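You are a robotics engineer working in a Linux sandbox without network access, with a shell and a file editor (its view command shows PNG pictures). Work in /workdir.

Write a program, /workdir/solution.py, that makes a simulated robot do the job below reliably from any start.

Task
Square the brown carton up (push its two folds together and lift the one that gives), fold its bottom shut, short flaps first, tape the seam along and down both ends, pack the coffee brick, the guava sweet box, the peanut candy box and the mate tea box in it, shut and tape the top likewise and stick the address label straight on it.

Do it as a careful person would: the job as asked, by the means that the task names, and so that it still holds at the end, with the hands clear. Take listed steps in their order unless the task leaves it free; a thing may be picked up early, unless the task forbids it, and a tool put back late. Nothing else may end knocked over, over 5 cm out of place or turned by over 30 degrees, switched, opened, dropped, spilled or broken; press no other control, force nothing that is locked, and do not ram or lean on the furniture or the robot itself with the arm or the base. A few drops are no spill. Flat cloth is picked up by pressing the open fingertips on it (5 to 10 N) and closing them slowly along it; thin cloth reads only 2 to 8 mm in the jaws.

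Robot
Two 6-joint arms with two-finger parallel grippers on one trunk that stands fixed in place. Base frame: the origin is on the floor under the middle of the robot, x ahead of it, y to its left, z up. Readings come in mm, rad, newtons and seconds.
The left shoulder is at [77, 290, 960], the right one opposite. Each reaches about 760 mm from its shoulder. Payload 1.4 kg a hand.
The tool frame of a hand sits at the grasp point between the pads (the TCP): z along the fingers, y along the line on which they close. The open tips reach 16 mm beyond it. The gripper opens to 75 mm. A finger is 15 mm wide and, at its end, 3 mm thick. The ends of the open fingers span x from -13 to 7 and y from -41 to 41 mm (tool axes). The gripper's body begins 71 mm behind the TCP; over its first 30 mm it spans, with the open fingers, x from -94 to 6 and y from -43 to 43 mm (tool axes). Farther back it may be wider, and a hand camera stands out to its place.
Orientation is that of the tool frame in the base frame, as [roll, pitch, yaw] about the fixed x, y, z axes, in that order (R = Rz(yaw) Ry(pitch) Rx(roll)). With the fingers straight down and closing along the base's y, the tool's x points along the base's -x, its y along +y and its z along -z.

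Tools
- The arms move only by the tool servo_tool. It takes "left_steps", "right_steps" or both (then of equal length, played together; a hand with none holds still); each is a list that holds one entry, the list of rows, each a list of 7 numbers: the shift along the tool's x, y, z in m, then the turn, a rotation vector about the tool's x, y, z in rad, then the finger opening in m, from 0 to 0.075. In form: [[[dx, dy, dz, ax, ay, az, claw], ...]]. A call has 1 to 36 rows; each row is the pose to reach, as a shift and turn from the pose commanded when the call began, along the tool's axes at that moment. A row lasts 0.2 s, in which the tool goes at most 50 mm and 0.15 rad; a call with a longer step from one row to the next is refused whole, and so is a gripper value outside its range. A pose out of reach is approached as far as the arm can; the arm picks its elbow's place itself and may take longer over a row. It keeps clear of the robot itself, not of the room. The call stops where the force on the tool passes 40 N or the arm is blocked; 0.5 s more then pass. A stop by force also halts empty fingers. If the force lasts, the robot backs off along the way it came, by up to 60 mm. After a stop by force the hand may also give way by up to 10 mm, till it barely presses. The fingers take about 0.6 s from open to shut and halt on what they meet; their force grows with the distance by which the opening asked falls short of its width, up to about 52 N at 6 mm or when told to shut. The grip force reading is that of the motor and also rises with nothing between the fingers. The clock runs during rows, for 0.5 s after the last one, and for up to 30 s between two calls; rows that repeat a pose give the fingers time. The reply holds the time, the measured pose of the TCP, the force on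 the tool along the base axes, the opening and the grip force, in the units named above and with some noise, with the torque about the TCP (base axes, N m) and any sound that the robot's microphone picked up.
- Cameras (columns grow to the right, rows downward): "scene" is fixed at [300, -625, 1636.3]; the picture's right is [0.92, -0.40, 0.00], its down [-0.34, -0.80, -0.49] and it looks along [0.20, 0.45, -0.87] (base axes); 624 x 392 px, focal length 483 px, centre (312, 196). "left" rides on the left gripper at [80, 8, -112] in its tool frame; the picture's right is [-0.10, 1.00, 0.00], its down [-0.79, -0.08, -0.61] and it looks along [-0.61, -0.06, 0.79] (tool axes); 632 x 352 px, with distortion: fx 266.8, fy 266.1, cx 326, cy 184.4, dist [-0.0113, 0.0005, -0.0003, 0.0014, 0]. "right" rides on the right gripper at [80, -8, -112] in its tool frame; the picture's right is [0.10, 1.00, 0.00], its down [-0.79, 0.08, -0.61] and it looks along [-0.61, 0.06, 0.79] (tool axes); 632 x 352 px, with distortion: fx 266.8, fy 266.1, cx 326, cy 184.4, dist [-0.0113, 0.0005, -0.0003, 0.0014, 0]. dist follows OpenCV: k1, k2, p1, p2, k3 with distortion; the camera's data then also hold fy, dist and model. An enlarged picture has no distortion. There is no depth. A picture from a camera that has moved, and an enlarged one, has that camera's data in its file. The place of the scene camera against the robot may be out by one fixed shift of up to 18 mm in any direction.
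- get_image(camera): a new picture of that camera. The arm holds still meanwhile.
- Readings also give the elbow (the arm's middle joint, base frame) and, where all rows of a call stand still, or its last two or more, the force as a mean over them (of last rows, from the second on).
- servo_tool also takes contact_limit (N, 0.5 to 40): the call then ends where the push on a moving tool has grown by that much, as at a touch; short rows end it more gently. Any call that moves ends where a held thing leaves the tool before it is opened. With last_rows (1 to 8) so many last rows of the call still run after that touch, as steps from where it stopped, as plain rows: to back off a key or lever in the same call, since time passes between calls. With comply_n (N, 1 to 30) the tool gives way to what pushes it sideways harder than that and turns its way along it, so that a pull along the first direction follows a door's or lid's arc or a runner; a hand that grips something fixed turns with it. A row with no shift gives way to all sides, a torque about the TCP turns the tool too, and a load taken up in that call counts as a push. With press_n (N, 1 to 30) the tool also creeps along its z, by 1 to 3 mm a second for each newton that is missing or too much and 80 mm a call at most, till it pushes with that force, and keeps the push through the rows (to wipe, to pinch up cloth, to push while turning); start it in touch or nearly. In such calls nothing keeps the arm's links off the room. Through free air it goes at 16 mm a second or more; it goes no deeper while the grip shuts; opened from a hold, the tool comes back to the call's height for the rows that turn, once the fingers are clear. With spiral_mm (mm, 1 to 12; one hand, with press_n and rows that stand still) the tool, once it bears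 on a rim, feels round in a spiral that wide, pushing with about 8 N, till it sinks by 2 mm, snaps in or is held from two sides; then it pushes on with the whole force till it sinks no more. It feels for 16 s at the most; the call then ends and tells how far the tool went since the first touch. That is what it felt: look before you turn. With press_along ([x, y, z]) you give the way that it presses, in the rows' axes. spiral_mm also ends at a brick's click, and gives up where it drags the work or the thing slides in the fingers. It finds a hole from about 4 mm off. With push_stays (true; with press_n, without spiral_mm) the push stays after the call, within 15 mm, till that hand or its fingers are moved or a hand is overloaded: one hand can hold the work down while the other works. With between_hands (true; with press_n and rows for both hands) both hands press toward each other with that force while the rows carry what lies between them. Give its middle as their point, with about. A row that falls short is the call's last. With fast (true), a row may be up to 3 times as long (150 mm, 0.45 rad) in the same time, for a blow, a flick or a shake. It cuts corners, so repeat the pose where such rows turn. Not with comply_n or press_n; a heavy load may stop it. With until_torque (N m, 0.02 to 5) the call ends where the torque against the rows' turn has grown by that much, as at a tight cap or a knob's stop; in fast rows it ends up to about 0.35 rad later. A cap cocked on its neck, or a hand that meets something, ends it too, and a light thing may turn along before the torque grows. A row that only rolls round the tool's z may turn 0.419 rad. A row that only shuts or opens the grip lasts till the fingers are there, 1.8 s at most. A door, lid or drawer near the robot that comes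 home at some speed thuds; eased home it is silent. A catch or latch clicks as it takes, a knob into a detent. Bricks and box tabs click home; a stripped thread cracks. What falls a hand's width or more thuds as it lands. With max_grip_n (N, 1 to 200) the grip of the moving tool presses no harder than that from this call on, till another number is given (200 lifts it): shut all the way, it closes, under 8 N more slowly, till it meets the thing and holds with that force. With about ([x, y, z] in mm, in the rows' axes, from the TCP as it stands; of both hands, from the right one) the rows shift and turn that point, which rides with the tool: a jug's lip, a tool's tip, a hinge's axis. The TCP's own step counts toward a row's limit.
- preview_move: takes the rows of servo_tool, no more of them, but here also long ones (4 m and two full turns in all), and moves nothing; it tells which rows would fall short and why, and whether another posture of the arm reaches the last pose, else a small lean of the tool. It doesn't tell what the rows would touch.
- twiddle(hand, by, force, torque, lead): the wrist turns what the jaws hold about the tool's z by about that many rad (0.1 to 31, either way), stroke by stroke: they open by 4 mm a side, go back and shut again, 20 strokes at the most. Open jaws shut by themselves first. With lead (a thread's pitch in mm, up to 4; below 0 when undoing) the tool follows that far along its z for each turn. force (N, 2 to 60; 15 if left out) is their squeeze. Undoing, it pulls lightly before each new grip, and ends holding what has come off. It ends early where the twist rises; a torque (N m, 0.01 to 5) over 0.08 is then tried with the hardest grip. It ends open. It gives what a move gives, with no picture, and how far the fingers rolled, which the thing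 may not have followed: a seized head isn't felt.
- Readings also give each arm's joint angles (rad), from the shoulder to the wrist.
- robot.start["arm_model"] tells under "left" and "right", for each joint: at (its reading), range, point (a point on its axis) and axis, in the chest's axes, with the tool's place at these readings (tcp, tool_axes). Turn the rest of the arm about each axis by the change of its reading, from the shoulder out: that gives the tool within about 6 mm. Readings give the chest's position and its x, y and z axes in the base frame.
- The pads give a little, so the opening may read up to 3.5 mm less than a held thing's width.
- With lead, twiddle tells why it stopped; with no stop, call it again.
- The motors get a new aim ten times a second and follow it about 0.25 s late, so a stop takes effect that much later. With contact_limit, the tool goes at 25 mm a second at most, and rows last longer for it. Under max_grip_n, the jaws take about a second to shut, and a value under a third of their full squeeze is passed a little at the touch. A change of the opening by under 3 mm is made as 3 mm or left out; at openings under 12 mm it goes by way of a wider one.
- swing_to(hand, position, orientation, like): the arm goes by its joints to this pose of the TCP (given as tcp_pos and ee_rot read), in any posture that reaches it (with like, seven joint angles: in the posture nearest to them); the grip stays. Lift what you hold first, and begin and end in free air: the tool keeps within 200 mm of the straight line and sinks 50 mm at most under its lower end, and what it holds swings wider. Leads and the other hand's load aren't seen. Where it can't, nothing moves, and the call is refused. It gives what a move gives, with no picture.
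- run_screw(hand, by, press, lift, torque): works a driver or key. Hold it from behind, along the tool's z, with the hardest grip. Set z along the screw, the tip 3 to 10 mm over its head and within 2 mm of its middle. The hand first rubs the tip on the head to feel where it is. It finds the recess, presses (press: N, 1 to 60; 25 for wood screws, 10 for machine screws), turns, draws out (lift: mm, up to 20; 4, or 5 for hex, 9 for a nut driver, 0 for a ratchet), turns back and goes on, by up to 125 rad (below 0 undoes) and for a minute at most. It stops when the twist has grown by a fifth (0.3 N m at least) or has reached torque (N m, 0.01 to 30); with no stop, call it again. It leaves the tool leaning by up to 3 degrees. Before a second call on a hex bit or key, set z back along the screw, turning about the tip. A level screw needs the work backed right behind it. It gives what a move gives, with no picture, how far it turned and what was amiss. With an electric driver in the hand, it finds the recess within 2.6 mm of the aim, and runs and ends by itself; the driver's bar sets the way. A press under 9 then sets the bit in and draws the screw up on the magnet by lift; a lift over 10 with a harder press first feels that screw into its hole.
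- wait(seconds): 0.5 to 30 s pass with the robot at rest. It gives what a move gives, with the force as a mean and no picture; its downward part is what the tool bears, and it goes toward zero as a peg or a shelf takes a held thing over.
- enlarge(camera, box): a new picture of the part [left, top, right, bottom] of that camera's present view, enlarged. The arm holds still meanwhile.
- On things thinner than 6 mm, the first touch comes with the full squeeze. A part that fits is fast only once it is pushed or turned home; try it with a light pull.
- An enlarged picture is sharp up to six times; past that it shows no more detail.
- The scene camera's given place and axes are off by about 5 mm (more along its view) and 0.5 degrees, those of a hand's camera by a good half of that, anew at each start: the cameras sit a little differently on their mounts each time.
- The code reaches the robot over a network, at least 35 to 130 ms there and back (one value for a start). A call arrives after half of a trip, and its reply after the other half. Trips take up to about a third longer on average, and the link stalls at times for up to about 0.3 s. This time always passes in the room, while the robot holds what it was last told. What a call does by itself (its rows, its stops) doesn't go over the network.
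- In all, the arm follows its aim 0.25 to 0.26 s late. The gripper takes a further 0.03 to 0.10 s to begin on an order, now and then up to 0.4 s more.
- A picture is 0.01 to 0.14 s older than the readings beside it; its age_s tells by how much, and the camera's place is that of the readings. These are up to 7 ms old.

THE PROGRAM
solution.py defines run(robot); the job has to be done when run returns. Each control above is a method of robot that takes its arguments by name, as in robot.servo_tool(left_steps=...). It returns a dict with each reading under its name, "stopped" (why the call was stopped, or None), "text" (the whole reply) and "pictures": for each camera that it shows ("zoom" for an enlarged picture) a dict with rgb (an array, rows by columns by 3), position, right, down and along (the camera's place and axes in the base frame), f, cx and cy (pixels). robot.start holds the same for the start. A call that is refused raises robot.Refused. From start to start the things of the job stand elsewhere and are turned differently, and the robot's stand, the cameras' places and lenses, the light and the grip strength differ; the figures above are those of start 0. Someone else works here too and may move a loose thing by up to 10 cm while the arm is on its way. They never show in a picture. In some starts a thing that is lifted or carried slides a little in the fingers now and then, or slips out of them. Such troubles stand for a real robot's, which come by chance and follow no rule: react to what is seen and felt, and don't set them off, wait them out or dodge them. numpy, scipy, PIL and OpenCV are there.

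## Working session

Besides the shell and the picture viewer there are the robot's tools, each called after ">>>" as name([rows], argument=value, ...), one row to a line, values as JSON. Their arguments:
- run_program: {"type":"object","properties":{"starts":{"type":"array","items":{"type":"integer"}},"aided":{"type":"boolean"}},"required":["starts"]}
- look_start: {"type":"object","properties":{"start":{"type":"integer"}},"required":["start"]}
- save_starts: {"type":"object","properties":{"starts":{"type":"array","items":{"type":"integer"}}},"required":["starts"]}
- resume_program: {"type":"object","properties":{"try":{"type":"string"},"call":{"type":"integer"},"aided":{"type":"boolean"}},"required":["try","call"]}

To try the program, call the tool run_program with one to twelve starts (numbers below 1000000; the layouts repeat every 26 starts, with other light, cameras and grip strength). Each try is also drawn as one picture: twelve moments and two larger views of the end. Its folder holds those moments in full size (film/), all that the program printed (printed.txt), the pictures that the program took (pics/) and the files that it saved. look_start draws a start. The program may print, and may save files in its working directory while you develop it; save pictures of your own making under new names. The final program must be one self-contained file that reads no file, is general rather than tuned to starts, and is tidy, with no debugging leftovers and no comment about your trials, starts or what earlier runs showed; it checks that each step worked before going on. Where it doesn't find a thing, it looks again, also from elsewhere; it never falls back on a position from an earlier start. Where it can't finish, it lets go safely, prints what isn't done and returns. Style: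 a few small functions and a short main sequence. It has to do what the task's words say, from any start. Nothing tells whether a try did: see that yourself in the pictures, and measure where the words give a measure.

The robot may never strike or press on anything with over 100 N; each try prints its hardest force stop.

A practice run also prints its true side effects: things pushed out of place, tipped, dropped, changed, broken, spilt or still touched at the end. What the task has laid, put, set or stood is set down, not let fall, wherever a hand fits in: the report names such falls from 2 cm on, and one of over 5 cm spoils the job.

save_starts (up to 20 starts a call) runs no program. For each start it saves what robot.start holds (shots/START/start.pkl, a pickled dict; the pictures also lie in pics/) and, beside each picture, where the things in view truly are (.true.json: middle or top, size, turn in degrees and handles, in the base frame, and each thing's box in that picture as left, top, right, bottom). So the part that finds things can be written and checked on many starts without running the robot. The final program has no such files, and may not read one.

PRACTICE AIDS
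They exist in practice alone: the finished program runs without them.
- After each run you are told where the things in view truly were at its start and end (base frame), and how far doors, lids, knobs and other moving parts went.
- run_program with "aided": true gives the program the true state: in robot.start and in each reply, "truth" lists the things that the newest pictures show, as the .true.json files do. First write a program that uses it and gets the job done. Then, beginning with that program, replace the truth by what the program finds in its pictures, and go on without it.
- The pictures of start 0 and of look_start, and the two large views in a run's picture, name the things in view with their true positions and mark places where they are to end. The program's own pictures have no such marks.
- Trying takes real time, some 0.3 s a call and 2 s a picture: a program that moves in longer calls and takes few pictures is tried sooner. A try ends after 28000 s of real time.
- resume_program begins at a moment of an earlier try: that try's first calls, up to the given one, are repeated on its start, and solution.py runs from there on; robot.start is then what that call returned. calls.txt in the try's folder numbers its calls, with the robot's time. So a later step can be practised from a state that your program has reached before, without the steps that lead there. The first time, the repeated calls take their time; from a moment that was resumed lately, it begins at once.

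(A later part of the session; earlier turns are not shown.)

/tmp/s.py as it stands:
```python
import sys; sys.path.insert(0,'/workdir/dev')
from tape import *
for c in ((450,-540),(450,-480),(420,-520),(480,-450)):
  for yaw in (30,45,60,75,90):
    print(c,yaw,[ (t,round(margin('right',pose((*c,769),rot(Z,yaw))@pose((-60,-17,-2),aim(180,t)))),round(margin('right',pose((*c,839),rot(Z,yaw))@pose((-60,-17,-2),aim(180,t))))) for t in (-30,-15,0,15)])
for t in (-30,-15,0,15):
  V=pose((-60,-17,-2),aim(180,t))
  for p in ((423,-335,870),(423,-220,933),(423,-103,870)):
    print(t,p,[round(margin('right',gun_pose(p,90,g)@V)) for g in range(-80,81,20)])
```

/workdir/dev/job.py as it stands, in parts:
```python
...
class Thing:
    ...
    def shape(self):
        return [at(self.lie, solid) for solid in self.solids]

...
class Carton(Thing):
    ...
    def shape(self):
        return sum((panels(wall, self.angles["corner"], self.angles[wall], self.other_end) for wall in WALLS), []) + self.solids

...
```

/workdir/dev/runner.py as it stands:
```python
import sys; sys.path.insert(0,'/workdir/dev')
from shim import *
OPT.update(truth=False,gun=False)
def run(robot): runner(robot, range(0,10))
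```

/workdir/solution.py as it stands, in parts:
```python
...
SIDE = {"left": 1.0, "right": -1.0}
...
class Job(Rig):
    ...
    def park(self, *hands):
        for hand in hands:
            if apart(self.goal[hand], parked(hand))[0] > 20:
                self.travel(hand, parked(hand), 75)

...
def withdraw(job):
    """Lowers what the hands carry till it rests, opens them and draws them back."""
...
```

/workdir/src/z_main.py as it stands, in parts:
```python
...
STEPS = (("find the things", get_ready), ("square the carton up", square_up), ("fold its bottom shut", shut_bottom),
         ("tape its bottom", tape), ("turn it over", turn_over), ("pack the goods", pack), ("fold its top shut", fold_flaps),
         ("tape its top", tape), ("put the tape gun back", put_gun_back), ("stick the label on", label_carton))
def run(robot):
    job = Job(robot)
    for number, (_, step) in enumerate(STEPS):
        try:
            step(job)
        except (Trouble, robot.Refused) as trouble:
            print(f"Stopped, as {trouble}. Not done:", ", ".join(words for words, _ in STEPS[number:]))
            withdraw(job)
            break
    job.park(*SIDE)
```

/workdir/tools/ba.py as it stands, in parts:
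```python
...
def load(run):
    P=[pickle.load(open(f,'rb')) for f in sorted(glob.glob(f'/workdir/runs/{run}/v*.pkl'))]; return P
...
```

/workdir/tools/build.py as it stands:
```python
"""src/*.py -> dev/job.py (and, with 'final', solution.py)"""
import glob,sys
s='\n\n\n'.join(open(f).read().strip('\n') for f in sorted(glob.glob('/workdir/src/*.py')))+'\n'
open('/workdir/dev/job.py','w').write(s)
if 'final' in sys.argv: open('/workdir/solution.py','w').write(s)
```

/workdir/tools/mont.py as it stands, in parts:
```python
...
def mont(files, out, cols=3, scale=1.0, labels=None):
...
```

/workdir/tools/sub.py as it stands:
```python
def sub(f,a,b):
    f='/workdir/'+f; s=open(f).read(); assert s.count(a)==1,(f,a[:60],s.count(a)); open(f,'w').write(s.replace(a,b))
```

View /workdir/runs/119_start88/film.png

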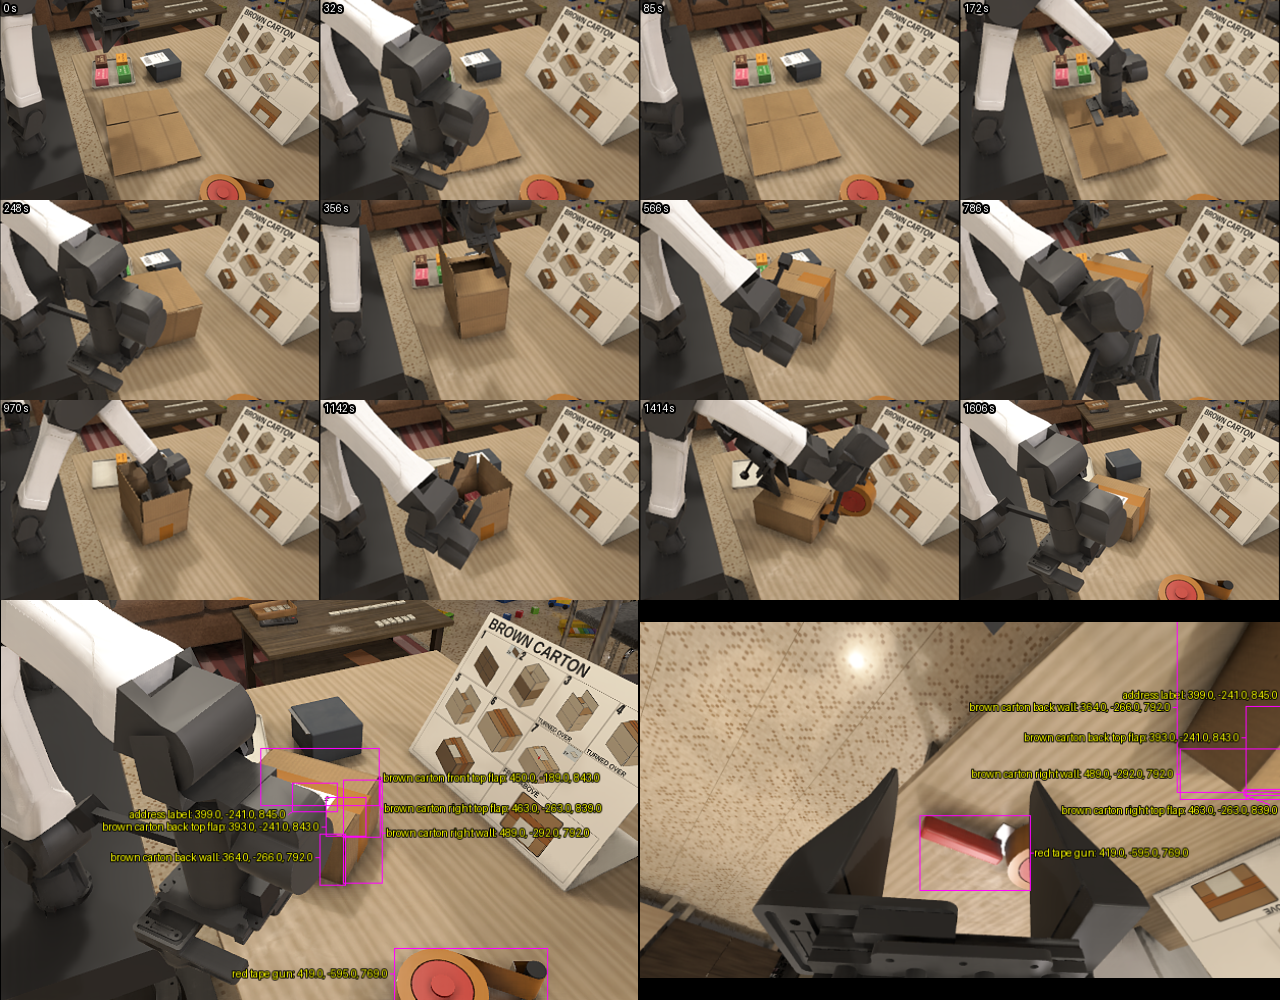

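```bash
cd /workdir; ls runs/119_start88 runs/119_start88/film; ls runs/119_start88/pics | wc -l; ls runs/119_start88/pics | tail -8; cat tools/mont.py; cp solution.py dev/final_119.py
```

```text
runs/119_start88:
calls.txt
film
film.png
pics
printed.txt
solution.py

runs/119_start88/film:
00_0s.png
01_32s.png
02_85s.png
03_172s.png
04_248s.png
05_356s.png
06_566s.png
07_786s.png
08_970s.png
09_1142s.png
10_1414s.png
11_1606s.png
326
775_right.json
775_right.png
776_zoom.json
776_zoom.png
778_right.json
778_right.png
779_zoom.json
779_zoom.png
import sys, numpy as np
from PIL import Image, ImageDraw
def mont(files, out, cols=3, scale=1.0, labels=None):
    ims=[Image.open(f).convert('RGB') if isinstance(f,str) else Image.fromarray(f) for f in files]
    ims=[i.resize((int(i.width*scale),int(i.height*scale)),Image.LANCZOS) for i in ims]
    w=max(i.width for i in ims); h=max(i.height for i in ims)
    rows=(len(ims)+cols-1)//cols
    M=Image.new('RGB',(w*cols,h*rows))
    for k,i in enumerate(ims):
        M.paste(i,((k%cols)*w,(k//cols)*h))
        l=labels[k] if labels else (files[k][-28:] if isinstance(files[k],str) else str(k))
        ImageDraw.Draw(M).text(((k%cols)*w+3,(k//cols)*h+3),l,fill=(255,255,0))
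    M.save(out)
if __name__=='__main__':
    mont(sys.argv[4:],sys.argv[1],int(sys.argv[2]),float(sys.argv[3]))
```

```bash
cd /workdir && cat > tools/chk.py <<'E'
"""chk.py RUN [starts]: bottom tape (left cam, scene), contents, top (left cam), end (scene)"""
import sys,glob,os,re,json,cv2,numpy as np
from PIL import Image
sys.path.insert(0,'/workdir/tools'); from mont import mont
def rd(f): return np.array(Image.open(f).convert('RGB'))
def crop(f,c,r=150):
    im=rd(f); j=json.load(open(f[:-3]+'json')); j=j.get('camera',j) if isinstance(j.get('camera'),dict) else j
    h,w=im.shape[:2]
    if 'zoom' in f: u,v,R=w/2,h/2,min(w/1.25,h)/2*0.9
    else: u,v,R=326,105,105
    k=200/(2*R); return cv2.warpAffine(cv2.GaussianBlur(im,(0,0),max(.3,.4/k)),np.array([[k,0,125-k*u],[0,k,100-k*v]]),(250,200))
ims=[];lab=[]
for d in sorted(glob.glob(f'/workdir/runs/{sys.argv[1]}_*'),key=lambda d:int(d.split('start')[1])):
    s=d.split('start')[1]
    if sys.argv[2:] and s not in sys.argv[2:]: continue
    P={int(os.path.basename(f).split('_')[0]):f for f in glob.glob(d+'/pics/*.png')}
    T=[n for n in sorted(P) if 'left' in P[n] and 'right' in P.get(n+1,'') and 'zoom' in P.get(n+2,'')]
    K=sorted(P); gaps=[(b-a,b) for a,b in zip(K,K[1:]) if b-a>38]   # tape passes
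    after=[min(t for t in T if t>=b) for _,b in gaps if b<=T[-1]]
    split=max(range(len(after)-1),key=lambda i:after[i+1]-after[i]) if len(after)>1 else 0
    bot=after[split]; top=T[-1]
    fold=[t for t in T if bot<t<after[min(split+1,len(after)-1)]]
    # the last picture of the right hand before the top's flaps are folded
    big=[b for a,b in zip(fold,fold[1:]) if b-a>30]; first=big[-1] if big else fold[-3]
    full=max(n for n in K if n<first and 'right' in P[n] and 'left' not in P.get(n-1,''))
    for n in (bot,bot+2,full,top,K[-1]): ims.append(crop(P[n],None)); lab.append(f'{s}:{n}')
    print(s,'passes',len(after),after)
mont(ims,'/workdir/view/m.png',5,1,lab)
E
python3 tools/chk.py 119
```

```text
79 passes 2 [469, 904]
81 passes 2 [330, 592]
83 passes 2 [331, 749]
84 passes 2 [331, 553]
85 passes 2 [311, 616]
86 passes 2 [339, 610]
88 passes 2 [401, 722]
```

View /workdir/view/m.png

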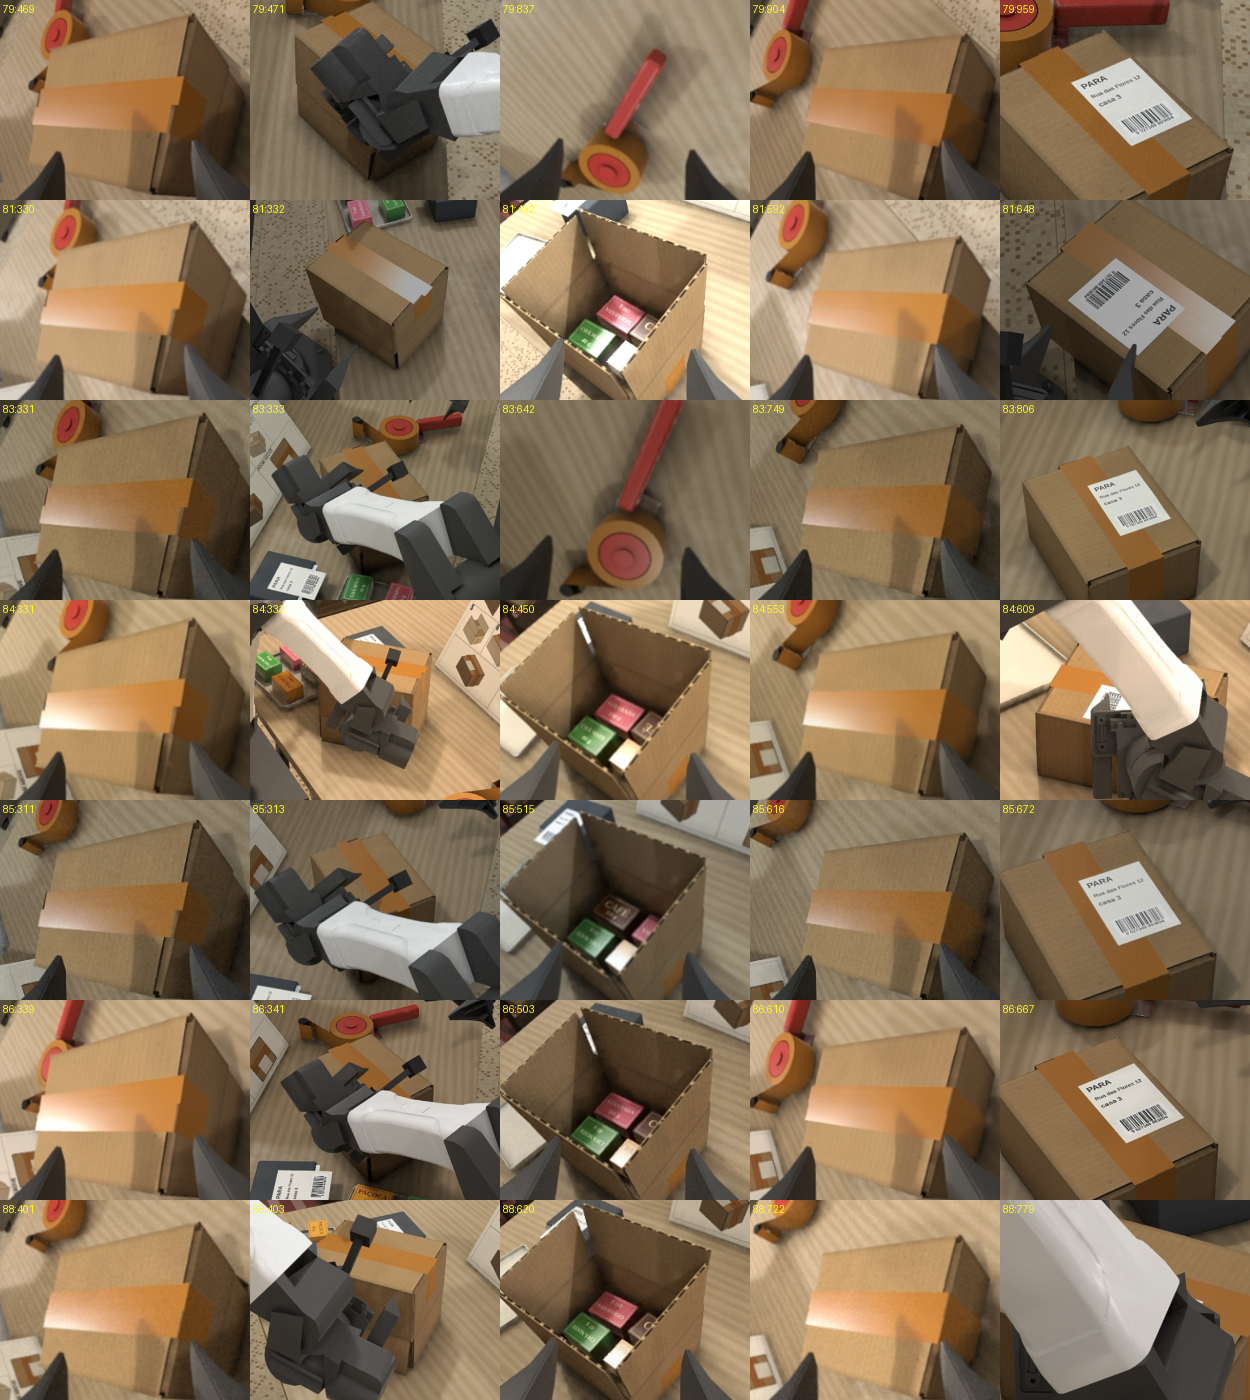

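```bash
cd /workdir/tools && python3 - <<'E'
from sub import sub
sub('src/z_main.py',"""        except (Trouble, robot.Refused) as trouble:
            print(f"Stopped, as {trouble}. Not done:", ", ".join(words for words, _ in STEPS[number:]))
            withdraw(job)
            break
    job.park(*SIDE)
""","""        except Exception as trouble:
            print(f"Stopped, as {trouble}. Not done:", ", ".join(words for words, _ in STEPS[number:]))
            with suppress(Trouble, robot.Refused):
                withdraw(job)
            break
    for hand in SIDE:
        with suppress(Trouble, robot.Refused):
            job.park(hand)
""")
sub('tools/chk.py',"""    big=[b for a,b in zip(fold,fold[1:]) if b-a>30]; first=big[-1] if big else fold[-3]
    full=max(n for n in K if n<first and 'right' in P[n] and 'left' not in P.get(n-1,''))
""","""    def onto(n):
        j=json.load(open(P[n][:-3]+'json')); p,a,dn=(np.array(j[k]) for k in('position','along','down')); a=a-.25*dn; h=p+a*(800-p[2])/a[2]
        return np.hypot(h[0]-425,h[1]+225)<110 and p[2]>1000
    full=max(n for n in K if bot<n<fold[-2] and 'right' in P[n] and 'left' not in P.get(n-1,'') and onto(n))
""")
E
python3 build.py; cat ../runs/119_start88/pics/775_right.json | tr -d ' \n' | cut -c1-300; echo; python3 chk.py 119 79 83; cp ../dev/runner.py ../solution.py
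```

```text
{"position":[323.5,-424.6,1055.2],"right":[0.6543,-0.7131,-0.2518],"down":[-0.7447,-0.5494,-0.3791],"along":[0.1321,0.4355,-0.8905],"f":266.8,"cx":326.0,"cy":184.4,"fy":266.1,"dist":[-0.0113,0.0005,-0.0003,0.0014,0],"model":"radial","age_s":0.105}

79 passes 2 [469, 904]
83 passes 2 [331, 749]
```

View /workdir/view/m.png

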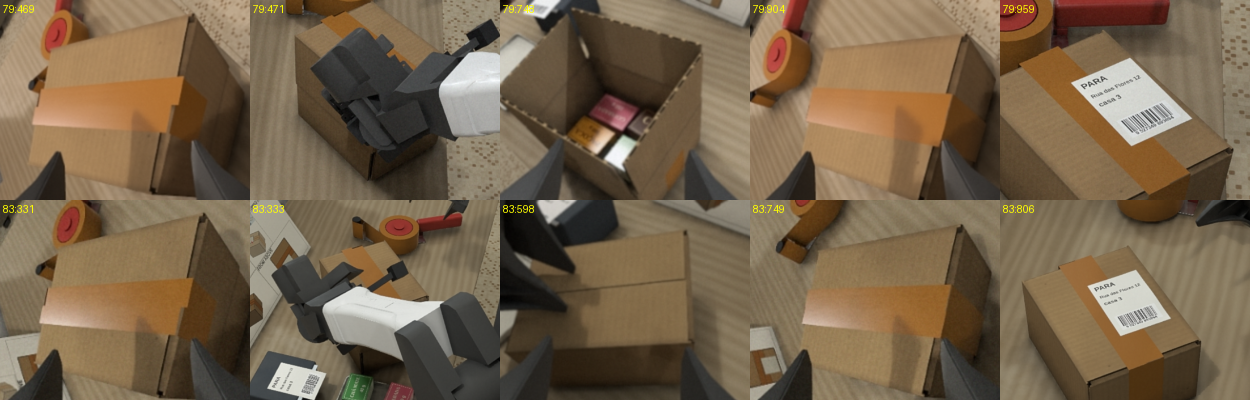

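>>> run_program(starts=[83,88,89,92,94,95,96], aided=true)

```text
start 83: the program ran to its end; ended at 1379 s after 610 calls; force stops 0; side effects: none; picture: runs/120_start83/film.png
truly, at the start (base frame, mm): brown carton middle [428.0, -220.0, 742.0], turned -88.0 degrees; coffee brick middle [322.0, 60.0, 764.0], turned -88.0 degrees; brown carton inside top [383.0, -222.0, 818.0], turned -88.0 degrees; guava sweet box middle [322.0, -40.0, 761.0], turned -93.0 degrees; peanut candy box middle [408.0, 60.0, 763.0], turned -91.0 degrees; mate tea box middle [408.0, -40.0, 764.0], turned -87.0 degrees; address label middle [522.0, 0.0, 815.0], turned -90.0 degrees; brown carton back bottom flap middle [344.0, -373.0, 751.0], turned to 0.0 degrees (shut 90.0, open 0.0); brown carton front bottom flap middle [339.0, -224.0, 742.0], turned to 0.0 degrees (shut 90.0, open 0.0); brown carton left bottom flap middle [342.0, -198.0, 748.0], turned to 0.0 degrees (shut 90.0, open 0.0); brown carton back wall middle [433.0, -370.0, 751.0], turned to 178.0 degrees (shut 90.0, open 0.0); brown carton left wall middle [427.0, -195.0, 748.0], turned to 2.0 degrees (shut 90.0, open 0.0); brown carton back top flap middle [522.0, -367.0, 751.0], turned to 0.0 degrees (shut 90.0, open 0.0); brown carton front top flap middle [516.0, -217.0, 742.0], turned to 0.0 degrees (shut 90.0, open 0.0); brown carton left top flap middle [512.0, -192.0, 748.0], turned to 0.0 degrees (shut 90.0, open 0.0); red tape gun middle [439.0, -600.0, 769.0], turned 0.0 degrees
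truly, at the end (base frame, mm): brown carton middle [484.0, -184.0, 792.0], turned -48.0 degrees; address label middle [404.0, -257.0, 845.0], turned -139.0 degrees; brown carton back top flap middle [398.0, -261.0, 843.0], turned to 90.3 degrees (shut 90.0, open 0.0); brown carton right top flap middle [469.0, -283.0, 839.0], turned to 89.9 degrees (shut 90.0, open 0.0); brown carton back wall middle [370.0, -287.0, 792.0], turned to 90.3 degrees (shut 90.0, open 0.0); brown carton front top flap middle [456.0, -209.0, 843.0], turned to 90.2 degrees (shut 90.0, open 0.0); brown carton left top flap middle [385.0, -188.0, 839.0], turned to 89.9 degrees (shut 90.0, open 0.0); brown carton right wall middle [495.0, -311.0, 792.0], turned to 89.7 degrees (shut 90.0, open 0.0); brown carton left wall middle [359.0, -159.0, 792.0], turned to 89.7 degrees (shut 90.0, open 0.0); red tape gun middle [437.0, -599.0, 769.0], turned -1.0 degrees; pantry tray middle [365.0, 10.0, 746.0], turned -90.0 degrees; label feeder middle [555.0, 0.0, 777.0], turned -90.0 degrees; leaflet middle [790.0, -280.0, 873.0], turned -90.0 degrees
truly, parts that move: brown carton back bottom flap turns from 90 (shut) to 0 (open) degrees: 0 at the start, -12.1 to 90.3 on the way, 90 at the end; brown carton front bottom flap turns from 90 (shut) to 0 (open) degrees: 0 at the start, -1.5 to 90.3 on the way, 90 at the end; brown carton left bottom flap turns from 90 (shut) to 0 (open) degrees: 0 at the start, 0 to 127.4 on the way, 89.7 at the end; brown carton back wall turns from 90 (shut) to 0 (open) degrees: 178 at the start, 45 to 178 on the way, 90.3 at the end; brown carton left wall turns from 90 (shut) to 0 (open) degrees: 2 at the start, 2 to 135 on the way, 89.7 at the end; brown carton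 back top flap turns from 90 (shut) to 0 (open) degrees: 0 at the start, -3.3 to 90.3 on the way, 90.3 at the end; brown carton front top flap turns from 90 (shut) to 0 (open) degrees: 0 at the start, -12.3 to 90.3 on the way, 90.2 at the end; brown carton left top flap turns from 90 (shut) to 0 (open) degrees: 0 at the start, -1.4 to 112.5 on the way, 89.9 at the end
Once more, as the fold didn't give.
Once more, as the fold didn't give.

start 88: the program ran to its end; ended at 1266 s after 559 calls; force stops 0; side effects: none; picture: runs/120_start88/film.png
truly, at the start (base frame, mm): brown carton middle [394.0, -170.0, 742.0], turned -98.0 degrees; coffee brick middle [339.0, 158.0, 764.0], turned -101.0 degrees; brown carton inside top [350.0, -164.0, 818.0], turned -98.0 degrees; guava sweet box middle [316.0, 60.0, 761.0], turned -106.0 degrees; peanut candy box middle [422.0, 139.0, 763.0], turned -104.0 degrees; mate tea box middle [400.0, 41.0, 764.0], turned -100.0 degrees; address label middle [526.0, 20.0, 815.0], turned -90.0 degrees; brown carton left bottom flap middle [314.0, -134.0, 748.0], turned to 0.0 degrees (shut 90.0, open 0.0); brown carton front bottom flap middle [306.0, -158.0, 742.0], turned to 0.0 degrees (shut 90.0, open 0.0); brown carton left wall middle [398.0, -146.0, 748.0], turned to 2.0 degrees (shut 90.0, open 0.0); pantry tray middle [369.0, 99.0, 746.0], turned -103.0 degrees; brown carton back bottom flap middle [285.0, -306.0, 751.0], turned to 0.0 degrees (shut 90.0, open 0.0); brown carton back wall middle [373.0, -319.0, 751.0], turned to 178.0 degrees (shut 90.0, open 0.0); brown carton left top flap middle [482.0, -158.0, 748.0], turned to 0.0 degrees (shut 90.0, open 0.0); brown carton right bottom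 flap middle [286.0, -332.0, 744.0], turned to -0.0 degrees (shut 90.0, open 0.0); brown carton front top flap middle [482.0, -183.0, 742.0], turned to 0.0 degrees (shut 90.0, open 0.0)
truly, at the end (base frame, mm): brown carton middle [483.0, -169.0, 792.0], turned -49.0 degrees; address label middle [402.0, -241.0, 845.0], turned -141.0 degrees; brown carton back top flap middle [397.0, -246.0, 843.0], turned to 90.3 degrees (shut 90.0, open 0.0); brown carton right top flap middle [468.0, -268.0, 839.0], turned to 90.0 degrees (shut 90.0, open 0.0); brown carton back wall middle [368.0, -271.0, 792.0], turned to 90.4 degrees (shut 90.0, open 0.0); brown carton front top flap middle [455.0, -194.0, 843.0], turned to 90.2 degrees (shut 90.0, open 0.0); brown carton left top flap middle [384.0, -172.0, 839.0], turned to 90.0 degrees (shut 90.0, open 0.0); brown carton right wall middle [493.0, -296.0, 792.0], turned to 89.6 degrees (shut 90.0, open 0.0); brown carton left wall middle [359.0, -143.0, 792.0], turned to 89.6 degrees (shut 90.0, open 0.0); red tape gun middle [419.0, -597.0, 769.0], turned 17.0 degrees; label feeder middle [559.0, 19.0, 777.0], turned -90.0 degrees
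truly, parts that move: brown carton left bottom flap turns from 90 (shut) to 0 (open) degrees: 0 at the start, 0 to 127.8 on the way, 89.7 at the end; brown carton front bottom flap turns from 90 (shut) to 0 (open) degrees: 0 at the start, -1.5 to 90.3 on the way, 90.2 at the end; brown carton left wall turns from 90 (shut) to 0 (open) degrees: 2 at the start, 2 to 135 on the way, 89.6 at the end; brown carton back bottom flap turns from 90 (shut) to 0 (open) degrees: 0 at the start, -11.7 to 90.3 on the way, 90 at the end; brown carton back wall turns from 90 (shut) to 0 (open) degrees: 178 at the start, 45 to 178 on the way, 90.4 at the end; brown carton left top flap turns from 90 (shut) to 0 (open) degrees: 0 at the start, -1.5 to 112.5 on the way, 90 at the end; brown carton right bottom flap turns from 90 (shut) to 0 (open) degrees: -0 at the start, -0.1 to 131.6 on the way, 89.7 at the end; brown carton front top flap turns from 90 (shut) to 0 (open) degrees: 0 at the start, -12.3 to 90.3 on the way, 90.2 at the end

start 89: the program ran to its end; ended at 1395 s after 643 calls; force stops 1, the hardest at 54 N; side effects: none; picture: runs/120_start89/film.png
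truly, at the start (base frame, mm): brown carton middle [398.0, -199.0, 742.0], turned -88.0 degrees; coffee brick middle [399.0, -22.0, 764.0], turned 83.0 degrees; brown carton inside top [353.0, -201.0, 818.0], turned -88.0 degrees; guava sweet box middle [416.0, 77.0, 761.0], turned 78.0 degrees; peanut candy box middle [314.0, -8.0, 763.0], turned 80.0 degrees; mate tea box middle [331.0, 91.0, 764.0], turned 84.0 degrees; address label middle [522.0, 50.0, 815.0], turned -90.0 degrees; brown carton left bottom flap middle [312.0, -177.0, 748.0], turned to 0.0 degrees (shut 90.0, open 0.0); brown carton front bottom flap middle [309.0, -202.0, 742.0], turned to 0.0 degrees (shut 90.0, open 0.0); brown carton left wall middle [397.0, -174.0, 748.0], turned to 2.0 degrees (shut 90.0, open 0.0); brown carton back bottom flap middle [313.0, -352.0, 751.0], turned to 0.0 degrees (shut 90.0, open 0.0); brown carton left top flap middle [482.0, -172.0, 748.0], turned to 0.0 degrees (shut 90.0, open 0.0); brown carton back wall middle [402.0, -349.0, 751.0], turned to 178.0 degrees (shut 90.0, open 0.0); brown carton front top flap middle [486.0, -197.0, 742.0], turned to 0.0 degrees (shut 90.0, open 0.0); brown carton back top flap middle [491.0, -347.0, 751.0], turned to 0.0 degrees (shut 90.0, open 0.0); pantry tray middle [365.0, 34.0, 746.0], turned 81.0 degrees
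truly, at the end (base frame, mm): brown carton middle [477.0, -170.0, 792.0], turned -50.0 degrees; address label middle [392.0, -243.0, 845.0], turned -140.0 degrees; brown carton back top flap middle [389.0, -245.0, 843.0], turned to 90.2 degrees (shut 90.0, open 0.0); brown carton right top flap middle [460.0, -268.0, 839.0], turned to 89.9 degrees (shut 90.0, open 0.0); brown carton back wall middle [360.0, -270.0, 792.0], turned to 90.3 degrees (shut 90.0, open 0.0); brown carton front top flap middle [448.0, -195.0, 843.0], turned to 90.2 degrees (shut 90.0, open 0.0); brown carton left top flap middle [377.0, -171.0, 839.0], turned to 89.9 degrees (shut 90.0, open 0.0); brown carton right wall middle [485.0, -297.0, 792.0], turned to 89.7 degrees (shut 90.0, open 0.0); brown carton left wall middle [352.0, -143.0, 792.0], turned to 89.7 degrees (shut 90.0, open 0.0); red tape gun middle [403.0, -517.0, 769.0], turned 3.0 degrees; pantry tray middle [365.0, 34.0, 746.0], turned 81.0 degrees
truly, parts that move: brown carton left bottom flap turns from 90 (shut) to 0 (open) degrees: 0 at the start, 0 to 129.5 on the way, 89.7 at the end; brown carton front bottom flap turns from 90 (shut) to 0 (open) degrees: 0 at the start, -1.5 to 90.3 on the way, 90 at the end; brown carton left wall turns from 90 (shut) to 0 (open) degrees: 2 at the start, 2 to 135 on the way, 89.7 at the end; brown carton back bottom flap turns from 90 (shut) to 0 (open) degrees: 0 at the start, -12.7 to 90.3 on the way, 90 at the end; brown carton left top flap turns from 90 (shut) to 0 (open) degrees: 0 at the start, -1.3 to 111.2 on the way, 89.9 at the end; brown carton back wall turns from 90 (shut) to 0 (open) degrees: 178 at the start, 45 to 178 on the way, 90.3 at the end; brown carton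 front top flap turns from 90 (shut) to 0 (open) degrees: 0 at the start, -12.8 to 90.3 on the way, 90.2 at the end; brown carton back top flap turns from 90 (shut) to 0 (open) degrees: 0 at the start, -4.5 to 90.3 on the way, 90.2 at the end
Once more, as the mate tea box came down on something.

start 92: the program ran to its end; ended at 826 s after 359 calls; force stops 0; side effects: none; picture: runs/120_start92/film.png
truly, at the start (base frame, mm): brown carton middle [510.0, -250.0, 742.0], turned -90.0 degrees; coffee brick middle [422.0, 60.0, 764.0], turned -88.0 degrees; brown carton inside top [465.0, -250.0, 818.0], turned -90.0 degrees; guava sweet box middle [422.0, -40.0, 761.0], turned -93.0 degrees; peanut candy box middle [508.0, 60.0, 763.0], turned -91.0 degrees; mate tea box middle [508.0, -40.0, 764.0], turned -87.0 degrees; address label middle [622.0, 0.0, 815.0], turned -90.0 degrees; brown carton left bottom flap middle [425.0, -225.0, 748.0], turned to 0.0 degrees (shut 90.0, open 0.0); brown carton front bottom flap middle [421.0, -250.0, 742.0], turned to 0.0 degrees (shut 90.0, open 0.0); brown carton back bottom flap middle [421.0, -400.0, 751.0], turned to 0.0 degrees (shut 90.0, open 0.0); brown carton left wall middle [510.0, -225.0, 748.0], turned to 2.0 degrees (shut 90.0, open 0.0); brown carton back wall middle [510.0, -400.0, 751.0], turned to 178.0 degrees (shut 90.0, open 0.0); brown carton left top flap middle [595.0, -225.0, 748.0], turned to 0.0 degrees (shut 90.0, open 0.0); brown carton front top flap middle [599.0, -250.0, 742.0], turned to 0.0 degrees (shut 90.0, open 0.0); pantry tray middle [465.0, 10.0, 746.0], turned -90.0 degrees; brown carton back top flap middle [599.0, -400.0, 751.0], turned to 0.0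 degrees (shut 90.0, open 0.0)
truly, at the end (base frame, mm): brown carton middle [429.0, -203.0, 898.0], turned -99.0 degrees; coffee brick middle [422.0, 60.0, 764.0], turned -88.0 degrees; guava sweet box middle [422.0, -40.0, 761.0], turned -93.0 degrees; peanut candy box middle [508.0, 60.0, 763.0], turned -91.0 degrees; mate tea box middle [508.0, -40.0, 764.0], turned -87.0 degrees; address label middle [622.0, 0.0, 815.0], turned -90.0 degrees; brown carton front top flap middle [343.0, -190.0, 910.0], turned to -18.2 degrees (shut 90.0, open 0.0); brown carton right top flap middle [329.0, -289.0, 819.0], turned to -0.9 degrees (shut 90.0, open 0.0); brown carton left top flap middle [361.0, -88.0, 824.0], turned to 1.4 degrees (shut 90.0, open 0.0); brown carton right wall middle [412.0, -302.0, 818.0], turned to 89.7 degrees (shut 90.0, open 0.0); brown carton left wall middle [445.0, -101.0, 824.0], turned to 89.7 degrees (shut 90.0, open 0.0); brown carton front bottom flap middle [479.0, -210.0, 860.0], turned to 90.2 degrees (shut 90.0, open 0.0); pantry tray middle [465.0, 10.0, 746.0], turned -90.0 degrees; brown carton back top flap middle [341.0, -185.0, 745.0], turned to 1.1 degrees (shut 90.0, open 0.0); brown carton back wall middle [429.0, -200.0, 744.0], turned to 90.3 degrees (shut 90.0, open 0.0); red tape gun middle [499.0, -604.0, 769.0], turned 29.0 degrees
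truly, parts that move: brown carton left bottom flap turns from 90 (shut) to 0 (open) degrees: 0 at the start, 0 to 131.4 on the way, 89.9 at the end; brown carton front bottom flap turns from 90 (shut) to 0 (open) degrees: 0 at the start, -1.5 to 90.3 on the way, 90.2 at the end; brown carton back bottom flap turns from 90 (shut) to 0 (open) degrees: 0 at the start, -11.9 to 90.3 on the way, 90.2 at the end; brown carton left wall turns from 90 (shut) to 0 (open) degrees: 2 at the start, 2 to 135 on the way, 89.7 at the end; brown carton back wall turns from 90 (shut) to 0 (open) degrees: 178 at the start, 45 to 178 on the way, 90.3 at the end; brown carton left top flap turns from 90 (shut) to 0 (open) degrees: 0 at the start, 0 to 1.7 on the way, 1.4 at the end; brown carton front top flap turns from 90 (shut) to 0 (open) degrees: 0 at the start, -21.7 to 1 on the way, -18.2 at the end; brown carton back top flap turns from 90 (shut) to 0 (open) degrees: 0 at the start, -2.9 to 4.2 on the way, 1.1 at the end
Once more, as the fingers didn't get hold of a flap.
Once more, as the fingers didn't get hold of a flap.
Once more, as the fingers didn't get hold of a flap.
Once more, as the fingers didn't get hold of a flap.

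start 94: the program ran to its end; ended at 1221 s after 557 calls; force stops 0; side effects: none; picture: runs/120_start94/film.png
truly, at the start (base frame, mm): brown carton middle [454.0, -233.0, 742.0], turned -110.0 degrees; coffee brick middle [383.0, 108.0, 764.0], turned -88.0 degrees; brown carton inside top [412.0, -217.0, 818.0], turned -110.0 degrees; guava sweet box middle [383.0, 8.0, 761.0], turned -93.0 degrees; peanut candy box middle [469.0, 109.0, 763.0], turned -91.0 degrees; mate tea box middle [469.0, 9.0, 764.0], turned -87.0 degrees; address label middle [562.0, 61.0, 815.0], turned -84.0 degrees; brown carton left bottom flap middle [383.0, -180.0, 748.0], turned to 0.0 degrees (shut 90.0, open 0.0); brown carton front bottom flap middle [371.0, -202.0, 742.0], turned to 0.0 degrees (shut 90.0, open 0.0); brown carton left wall middle [463.0, -209.0, 748.0], turned to 2.0 degrees (shut 90.0, open 0.0); brown carton back bottom flap middle [319.0, -343.0, 751.0], turned to 0.0 degrees (shut 90.0, open 0.0); brown carton right bottom flap middle [314.0, -368.0, 744.0], turned to -0.0 degrees (shut 90.0, open 0.0); brown carton back wall middle [402.0, -374.0, 751.0], turned to 178.0 degrees (shut 90.0, open 0.0); brown carton left top flap middle [542.0, -238.0, 748.0], turned to 0.0 degrees (shut 90.0, open 0.0); brown carton right wall middle [394.0, -397.0, 744.0], turned to 2.0 degrees (shut 90.0, open 0.0); brown carton front top flap middle [537.0, -263.0, 742.0], turned to 0.0 degrees (shut 90.0, open 0.0)
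truly, at the end (base frame, mm): brown carton middle [474.0, -212.0, 792.0], turned -89.0 degrees; coffee brick middle [436.0, -262.0, 767.0], turned -99.0 degrees; brown carton inside top [397.0, -213.0, 748.0], turned -89.0 degrees; guava sweet box middle [429.0, -168.0, 764.0], turned 95.0 degrees; peanut candy box middle [380.0, -259.0, 766.0], turned -90.0 degrees; mate tea box middle [367.0, -163.0, 767.0], turned -89.0 degrees; address label middle [562.0, 61.0, 815.0], turned -84.0 degrees; brown carton right top flap middle [398.0, -315.0, 877.0], turned to 0.0 degrees (shut 90.0, open 0.0); brown carton left top flap middle [395.0, -111.0, 877.0], turned to -1.4 degrees (shut 90.0, open 0.0); brown carton back top flap middle [319.0, -215.0, 881.0], turned to -1.4 degrees (shut 90.0, open 0.0); brown carton right wall middle [398.0, -315.0, 792.0], turned to 89.5 degrees (shut 90.0, open 0.0); brown carton front top flap middle [474.0, -212.0, 881.0], turned to -1.1 degrees (shut 90.0, open 0.0); brown carton left wall middle [395.0, -112.0, 792.0], turned to 89.5 degrees (shut 90.0, open 0.0); brown carton back wall middle [320.0, -215.0, 792.0], turned to 90.5 degrees (shut 90.0, open 0.0); brown carton right bottom flap middle [397.0, -277.0, 746.0], turned to 89.8 degrees (shut 90.0, open 0.0); brown carton left bottom flap middle [396.0, -150.0, 746.0], turned to 89.8 degrees (shut 90.0, open 0.0)
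truly, parts that move: brown carton left bottom flap turns from 90 (shut) to 0 (open) degrees: 0 at the start, 0 to 127.5 on the way, 89.8 at the end; brown carton front bottom flap turns from 90 (shut) to 0 (open) degrees: 0 at the start, -1.5 to 90.3 on the way, 90.1 at the end; brown carton left wall turns from 90 (shut) to 0 (open) degrees: 2 at the start, 2 to 94.2 on the way, 89.5 at the end; brown carton back bottom flap turns from 90 (shut) to 0 (open) degrees: 0 at the start, -11.7 to 90.3 on the way, 90.2 at the end; brown carton right bottom flap turns from 90 (shut) to 0 (open) degrees: -0 at the start, -0.3 to 130.4 on the way, 89.8 at the end; brown carton back wall turns from 90 (shut) to 0 (open) degrees: 178 at the start, 45 to 178 on the way, 90.5 at the end; brown carton left top flap turns from 90 (shut) to 0 (open) degrees: 0 at the start, -2.5 to 0.4 on the way, -1.4 at the end; brown carton right wall turns from 90 (shut) to 0 (open) degrees: 2 at the start, 2 to 135 on the way, 89.5 at the end
Once more, as the fingers didn't get hold of the peanut candy box.
Once more, as the fingers didn't get hold of a flap.

start 95: the program ran to its end; ended at 1403 s after 649 calls; force stops 0; side effects: none; picture: runs/120_start95/film.png
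truly, at the start (base frame, mm): coffee brick middle [372.0, 210.0, 764.0], turned -85.0 degrees; brown carton inside top [442.0, -76.0, 818.0], turned -91.0 degrees; guava sweet box middle [378.0, 110.0, 761.0], turned -90.0 degrees; peanut candy box middle [458.0, 214.0, 763.0], turned -88.0 degrees; mate tea box middle [464.0, 115.0, 764.0], turned -84.0 degrees; address label middle [576.0, 105.0, 815.0], turned -91.0 degrees; brown carton left bottom flap middle [403.0, -50.0, 748.0], turned to 0.0 degrees (shut 90.0, open 0.0); brown carton front bottom flap middle [398.0, -75.0, 742.0], turned to 0.0 degrees (shut 90.0, open 0.0); pantry tray middle [418.0, 162.0, 746.0], turned -87.0 degrees; brown carton back bottom flap middle [395.0, -225.0, 751.0], turned to 0.0 degrees (shut 90.0, open 0.0); brown carton left wall middle [487.0, -52.0, 748.0], turned to 2.0 degrees (shut 90.0, open 0.0); brown carton right bottom flap middle [398.0, -250.0, 744.0], turned to -0.0 degrees (shut 90.0, open 0.0); brown carton back wall middle [484.0, -227.0, 751.0], turned to 178.0 degrees (shut 90.0, open 0.0); brown carton right wall middle [483.0, -252.0, 744.0], turned to 2.0 degrees (shut 90.0, open 0.0); brown carton left top flap middle [572.0, -54.0, 748.0], turned to 0.0 degrees (shut 90.0, open 0.0); brown carton front top flap middle [576.0, -79.0, 742.0], turned to 0.0 degrees (shut 90.0, open 0.0)
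truly, at the end (base frame, mm): brown carton middle [485.0, -164.0, 792.0], turned -48.0 degrees; address label middle [410.0, -238.0, 845.0], turned -137.0 degrees; brown carton back top flap middle [400.0, -242.0, 843.0], turned to 90.2 degrees (shut 90.0, open 0.0); brown carton right top flap middle [471.0, -263.0, 839.0], turned to 89.9 degrees (shut 90.0, open 0.0); brown carton back wall middle [372.0, -267.0, 792.0], turned to 90.3 degrees (shut 90.0, open 0.0); brown carton front top flap middle [457.0, -189.0, 843.0], turned to 90.2 degrees (shut 90.0, open 0.0); brown carton left top flap middle [386.0, -168.0, 839.0], turned to 89.9 degrees (shut 90.0, open 0.0); brown carton right wall middle [497.0, -291.0, 792.0], turned to 89.7 degrees (shut 90.0, open 0.0); red tape gun middle [480.0, -448.0, 769.0], turned -3.0 degrees; brown carton left wall middle [360.0, -140.0, 792.0], turned to 89.7 degrees (shut 90.0, open 0.0); pantry tray middle [418.0, 162.0, 746.0], turned -87.0 degrees
truly, parts that move: brown carton left bottom flap turns from 90 (shut) to 0 (open) degrees: 0 at the start, 0 to 127.7 on the way, 89.7 at the end; brown carton front bottom flap turns from 90 (shut) to 0 (open) degrees: 0 at the start, -1.5 to 90.3 on the way, 90 at the end; brown carton back bottom flap turns from 90 (shut) to 0 (open) degrees: 0 at the start, -11 to 90.3 on the way, 90 at the end; brown carton left wall turns from 90 (shut) to 0 (open) degrees: 2 at the start, 2 to 135 on the way, 89.7 at the end; brown carton right bottom flap turns from 90 (shut) to 0 (open) degrees: -0 at the start, -0.4 to 130.9 on the way, 89.7 at the end; brown carton back wall turns from 90 (shut) to 0 (open) degrees: 178 at the start, 45 to 178 on the way, 90.3 at the end; brown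 carton right wall turns from 90 (shut) to 0 (open) degrees: 2 at the start, 2 to 135 on the way, 89.7 at the end; brown carton left top flap turns from 90 (shut) to 0 (open) degrees: 0 at the start, 0 to 111.2 on the way, 89.9 at the end
Once more, as the fold didn't give.

start 96: the program ran to its end; ended at 1498 s after 681 calls; force stops 0; side effects: none; picture: runs/120_start96/film.png
truly, at the start (base frame, mm): brown carton middle [412.0, -346.0, 742.0], turned 20.0 degrees; coffee brick middle [377.0, -12.0, 764.0], turned 9.0 degrees; brown carton inside top [427.0, -388.0, 818.0], turned 20.0 degrees; guava sweet box middle [476.0, 0.0, 761.0], turned 4.0 degrees; peanut candy box middle [366.0, 74.0, 763.0], turned 6.0 degrees; mate tea box middle [465.0, 86.0, 764.0], turned 10.0 degrees; address label middle [572.0, 0.0, 815.0], turned -90.0 degrees; brown carton left top flap middle [359.0, -275.0, 748.0], turned to 0.0 degrees (shut 90.0, open 0.0); brown carton front top flap middle [381.0, -263.0, 742.0], turned to 0.0 degrees (shut 90.0, open 0.0); brown carton left wall middle [388.0, -355.0, 748.0], turned to 2.0 degrees (shut 90.0, open 0.0); brown carton left bottom flap middle [417.0, -435.0, 748.0], turned to 0.0 degrees (shut 90.0, open 0.0); brown carton front bottom flap middle [442.0, -430.0, 742.0], turned to 0.0 degrees (shut 90.0, open 0.0); brown carton back top flap middle [521.0, -211.0, 751.0], turned to 0.0 degrees (shut 90.0, open 0.0); brown carton back wall middle [552.0, -294.0, 751.0], turned to 178.0 degrees (shut 90.0, open 0.0); brown carton right top flap middle [546.0, -206.0, 744.0], turned to -0.0 degrees (shut 90.0, open 0.0); brown carton back bottom flap middle [583.0, -378.0, 751.0], turned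 to 0.0 degrees (shut 90.0, open 0.0)
truly, at the end (base frame, mm): brown carton middle [484.0, -156.0, 792.0], turned -48.0 degrees; address label middle [408.0, -226.0, 845.0], turned -140.0 degrees; brown carton back top flap middle [398.0, -233.0, 843.0], turned to 90.3 degrees (shut 90.0, open 0.0); brown carton right top flap middle [469.0, -254.0, 839.0], turned to 90.0 degrees (shut 90.0, open 0.0); brown carton back wall middle [370.0, -258.0, 792.0], turned to 90.1 degrees (shut 90.0, open 0.0); brown carton front top flap middle [455.0, -181.0, 843.0], turned to 90.2 degrees (shut 90.0, open 0.0); brown carton left top flap middle [384.0, -160.0, 839.0], turned to 89.9 degrees (shut 90.0, open 0.0); brown carton right wall middle [495.0, -283.0, 792.0], turned to 89.9 degrees (shut 90.0, open 0.0); brown carton left wall middle [359.0, -131.0, 792.0], turned to 89.9 degrees (shut 90.0, open 0.0); red tape gun middle [457.0, -559.0, 769.0], turned -6.0 degrees; pantry tray middle [421.0, 37.0, 746.0], turned 7.0 degrees; label feeder middle [605.0, 0.0, 777.0], turned -90.0 degrees
truly, parts that move: brown carton left top flap turns from 90 (shut) to 0 (open) degrees: 0 at the start, -3.7 to 113 on the way, 89.9 at the end; brown carton front top flap turns from 90 (shut) to 0 (open) degrees: 0 at the start, -11.9 to 90.3 on the way, 90.2 at the end; brown carton left wall turns from 90 (shut) to 0 (open) degrees: 2 at the start, 2 to 135 on the way, 89.9 at the end; brown carton left bottom flap turns from 90 (shut) to 0 (open) degrees: 0 at the start, 0 to 126.3 on the way, 89.7 at the end; brown carton front bottom flap turns from 90 (shut) to 0 (open) degrees: 0 at the start, -1.5 to 90.3 on the way, 90 at the end; brown carton back top flap turns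 from 90 (shut) to 0 (open) degrees: 0 at the start, -2.8 to 90.3 on the way, 90.3 at the end; brown carton back wall turns from 90 (shut) to 0 (open) degrees: 178 at the start, 45 to 178 on the way, 90.1 at the end; brown carton right top flap turns from 90 (shut) to 0 (open) degrees: -0 at the start, -0 to 118.8 on the way, 90 at the end
```

```bash
cd /workdir && python3 tools/s.py 120 | sed -e 's/Once more, as //g; s/the force on the tool changed.*row. ;/CONTACT/' | grep -v -E "leant on something, up to [0-9] N ; $" | cut -c1-260
```

```text
== 120_start83 |0@67 t.tap mg drag sq <fold didn't give.> sq <fold didn't give.> sq drag sq sq |1@170 up ff ff ff re ff ff |2@263 t.tap mg hold_shut t.tap tape tape |3@341 to up |4@371 t.cof put_in pack_next t.gua put_in pack_next t.pea 
 # 427 pack_next>put_in:1979 the right forearm leant on something, up to 8 N ; put_in pack_next t.mat put_in pack_next |5@456 ff ff ff |6@499 hold_shut t.tap tape tape |7@556 t.tap mg |8@575 t.lab stick_label stick_label lb |9@610 
 real 1776 s, sim 1378 s, 610 calls ;
== 120_start88 |0@67 t.tap mg drag sq sq |1@120 up ff ff re ff ff ff |2@216 hold_shut t.tap tape tape |3@277 to up |4@308 t.cof put_in pack_next t.gua put_in pack_next 
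  L25@353 t.pea peanut (421,139,744) y77 t0 e(-1,0,0) q23  bn t.pea put_in pack_next t.mat put_in pack_next |5@409 ff ff ff |6@451 hold_shut t.tap tape tape |7@505 t.tap mg |8@522 t.lab stick_label stick_label lb |9@559 
 real 1651 s, sim 1266 s, 559 calls ;
== 120_start89 |0@67 t.tap mg drag sq drag sq 
 # 130 square_up>open_up:1446 stopped in row 16 (right hand): the force on the tool passed its limit at 54 N (the readings are from after the stop); th ; sq |1@139 up ff ff ff re ff ff |2@237 t.tap mg hold_shut t.tap tape tape |3@316 to up |4@347 
  L23@352 t.cof coffee (399,-22,744) y84 t0 e(0,0,0) q18  put_in pack_next t.pea put_in pack_next t.gua bn t.gua 
 # 422 pack_next>put_in:1972 the right forearm leant on something, up to 11 N ; 
 # 423 pack_next>put_in:1978 the right forearm leant on something, up to 13 N ; put_in pack_next t.mat 
 # 442 pack_next>put_in:1972 stopped in row 2 (right hand): the force on the tool changed by as much as was asked; the commanded pose now lies on the r ; <mate tea box came down on something.> R.mat p.car review review t.mat put_in pack_next |5@484 ff ff ff |6
 real 1829 s, sim 1395 s, 643 calls ;
== 120_start92 |0@67 t.tap mg drag sq sq |1@125 up ff ff ff ff ff |2@210 t.tap mg hold_shut t.tap tape tape |3@288 
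  L18@303 to carton (426,-222,818) y-86 t90 n0 r0 f0 l0 c90 e(-1,-4,0) f+20 q41  <fingers didn't get hold of a flap.> 
  L19@316 up carton (413,-204,818) y-92 t90 n0 r0 f0 l0 c90 e(0,-3,0) f+14 q41  <fingers didn't get hold of a flap.> 
  L20@330 up carton (434,-204,818) y-98 t90 n0 r0 f0 l0 c90 e(0,-2,0) f+17 q42  <fingers didn't get hold of a flap.> 
  L21@345 up carton (430,-207,818) y-98 t90 n0 r0 f0 l0 c90 e(3,-3,-3) f+18 q41  <fingers didn't get hold of a flap.> 
  L22@359 up carton (429,-205,818) y-99 t90 n0 r0 f0 l0 c90 e(3,-2,-3) f+18 q40  
 raceback (most recent call last): ; 
 job.Trouble: the carton didn't come right in 4 tries ; 
  ; 
 real 1048 s, sim 826 s, 359 calls ;
== 120_start94 |0@67 t.tap mg drag sq drag sq drag sq sq |1@145 up ff ff ff ff ff |2@230 t.tap mg hold_shut t.tap tape tape |3@305 to up |4@335 re t.cof put_in pack_next t.gua 
  L29@385 put_in guava (443,-176,747) y-88 t0 e(-2,-7,0) q34  pack_next 
  L31@392 t.pea peanut (477,105,744) y90 t0 e(8,-3,0) q40  
 # 396 take_box>take:1224 stopped in row 7 (left hand): the force on the tool changed by as much as was asked; the commanded pose now lies on the row's ; <fingers didn't get hold of the peanut candy box.> R.pea p.car review review review t.pea bn t.pea 
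 # 443 pack_next>put_in:1979 the right forearm leant on something, up to 7 N ; put_in pack_next re 
  L43@468 t.mat mate (493,9,744) y-88 t0 e(21,2,0) q42  
  L44@471 t.mat mate (494,7,744) y-87 t0 e(22,0,0) q45  bn t.mat put_in pack_next |5@505 <fingers didn't get hold of a flap.> re re re re 
 ", "right") > 52, lambda: fold_short_flaps(job, 142 if empty else 130)) ; 
 job.Trouble: the carton didn't come right in 4 tries ; 
  ; 
 real 1454 s, sim 1220 s, 557 calls ;
== 120_start95 found car40 e(-4,1,0) tap35 e(-1,1,0) lab55 e(-4,0,0) fee38 e(-5,-1,0) mat43 e(-2,0,0) pea38 e(-3,1,0) gua34 e(-2,0,0) cof20/21/21 e(-2,-1,0) tra28 e(-2,150,0) y-82 90s |0@67 t.tap mg drag sq drag sq <fold didn't give.> sq drag sq sq |1@167 up f
  L41@492 pack_next carton (419,-215,794) y-85 t0 n0 r0 f-2 l0 c90 e(-2,-2,2) q22  |5@492 ff ff ff |6@536 hold_shut t.tap tape tape |7@595 t.tap mg |8@612 t.lab stick_label stick_label lb |9@649 
 real 1817 s, sim 1403 s, 649 calls ;
== 120_start96 |0@67 t.tap mg drag sq drag sq drag sq drag sq drag sq drag sq drag sq drag sq drag sq sq |1@221 up ff ff ff ff ff |2@304 t.tap mg hold_shut t.tap tape tape |3@378 to up |4@408 
  L36@413 t.cof coffee (374,-11,744) y10 t0 e(-3,1,0) q23  
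 # 424 pack_next>put_in:1979 the right forearm leant on something, up to 4 N ; put_in pack_next t.gua bn t.gua put_in pack_next t.pea 
 # 481 pack_next>put_in:1972 the right forearm leant on something, up to 5 N ; put_in pack_next t.mat bn t.mat put_in pack_next |5@529 ff ff ff |6@570 hold_shut t.tap tape tape |7@627 t.tap mg |8@647 t.lab stick_label stick_label lb |9@681 
 real 1981 s, sim 1498 s, 681 calls ;
```

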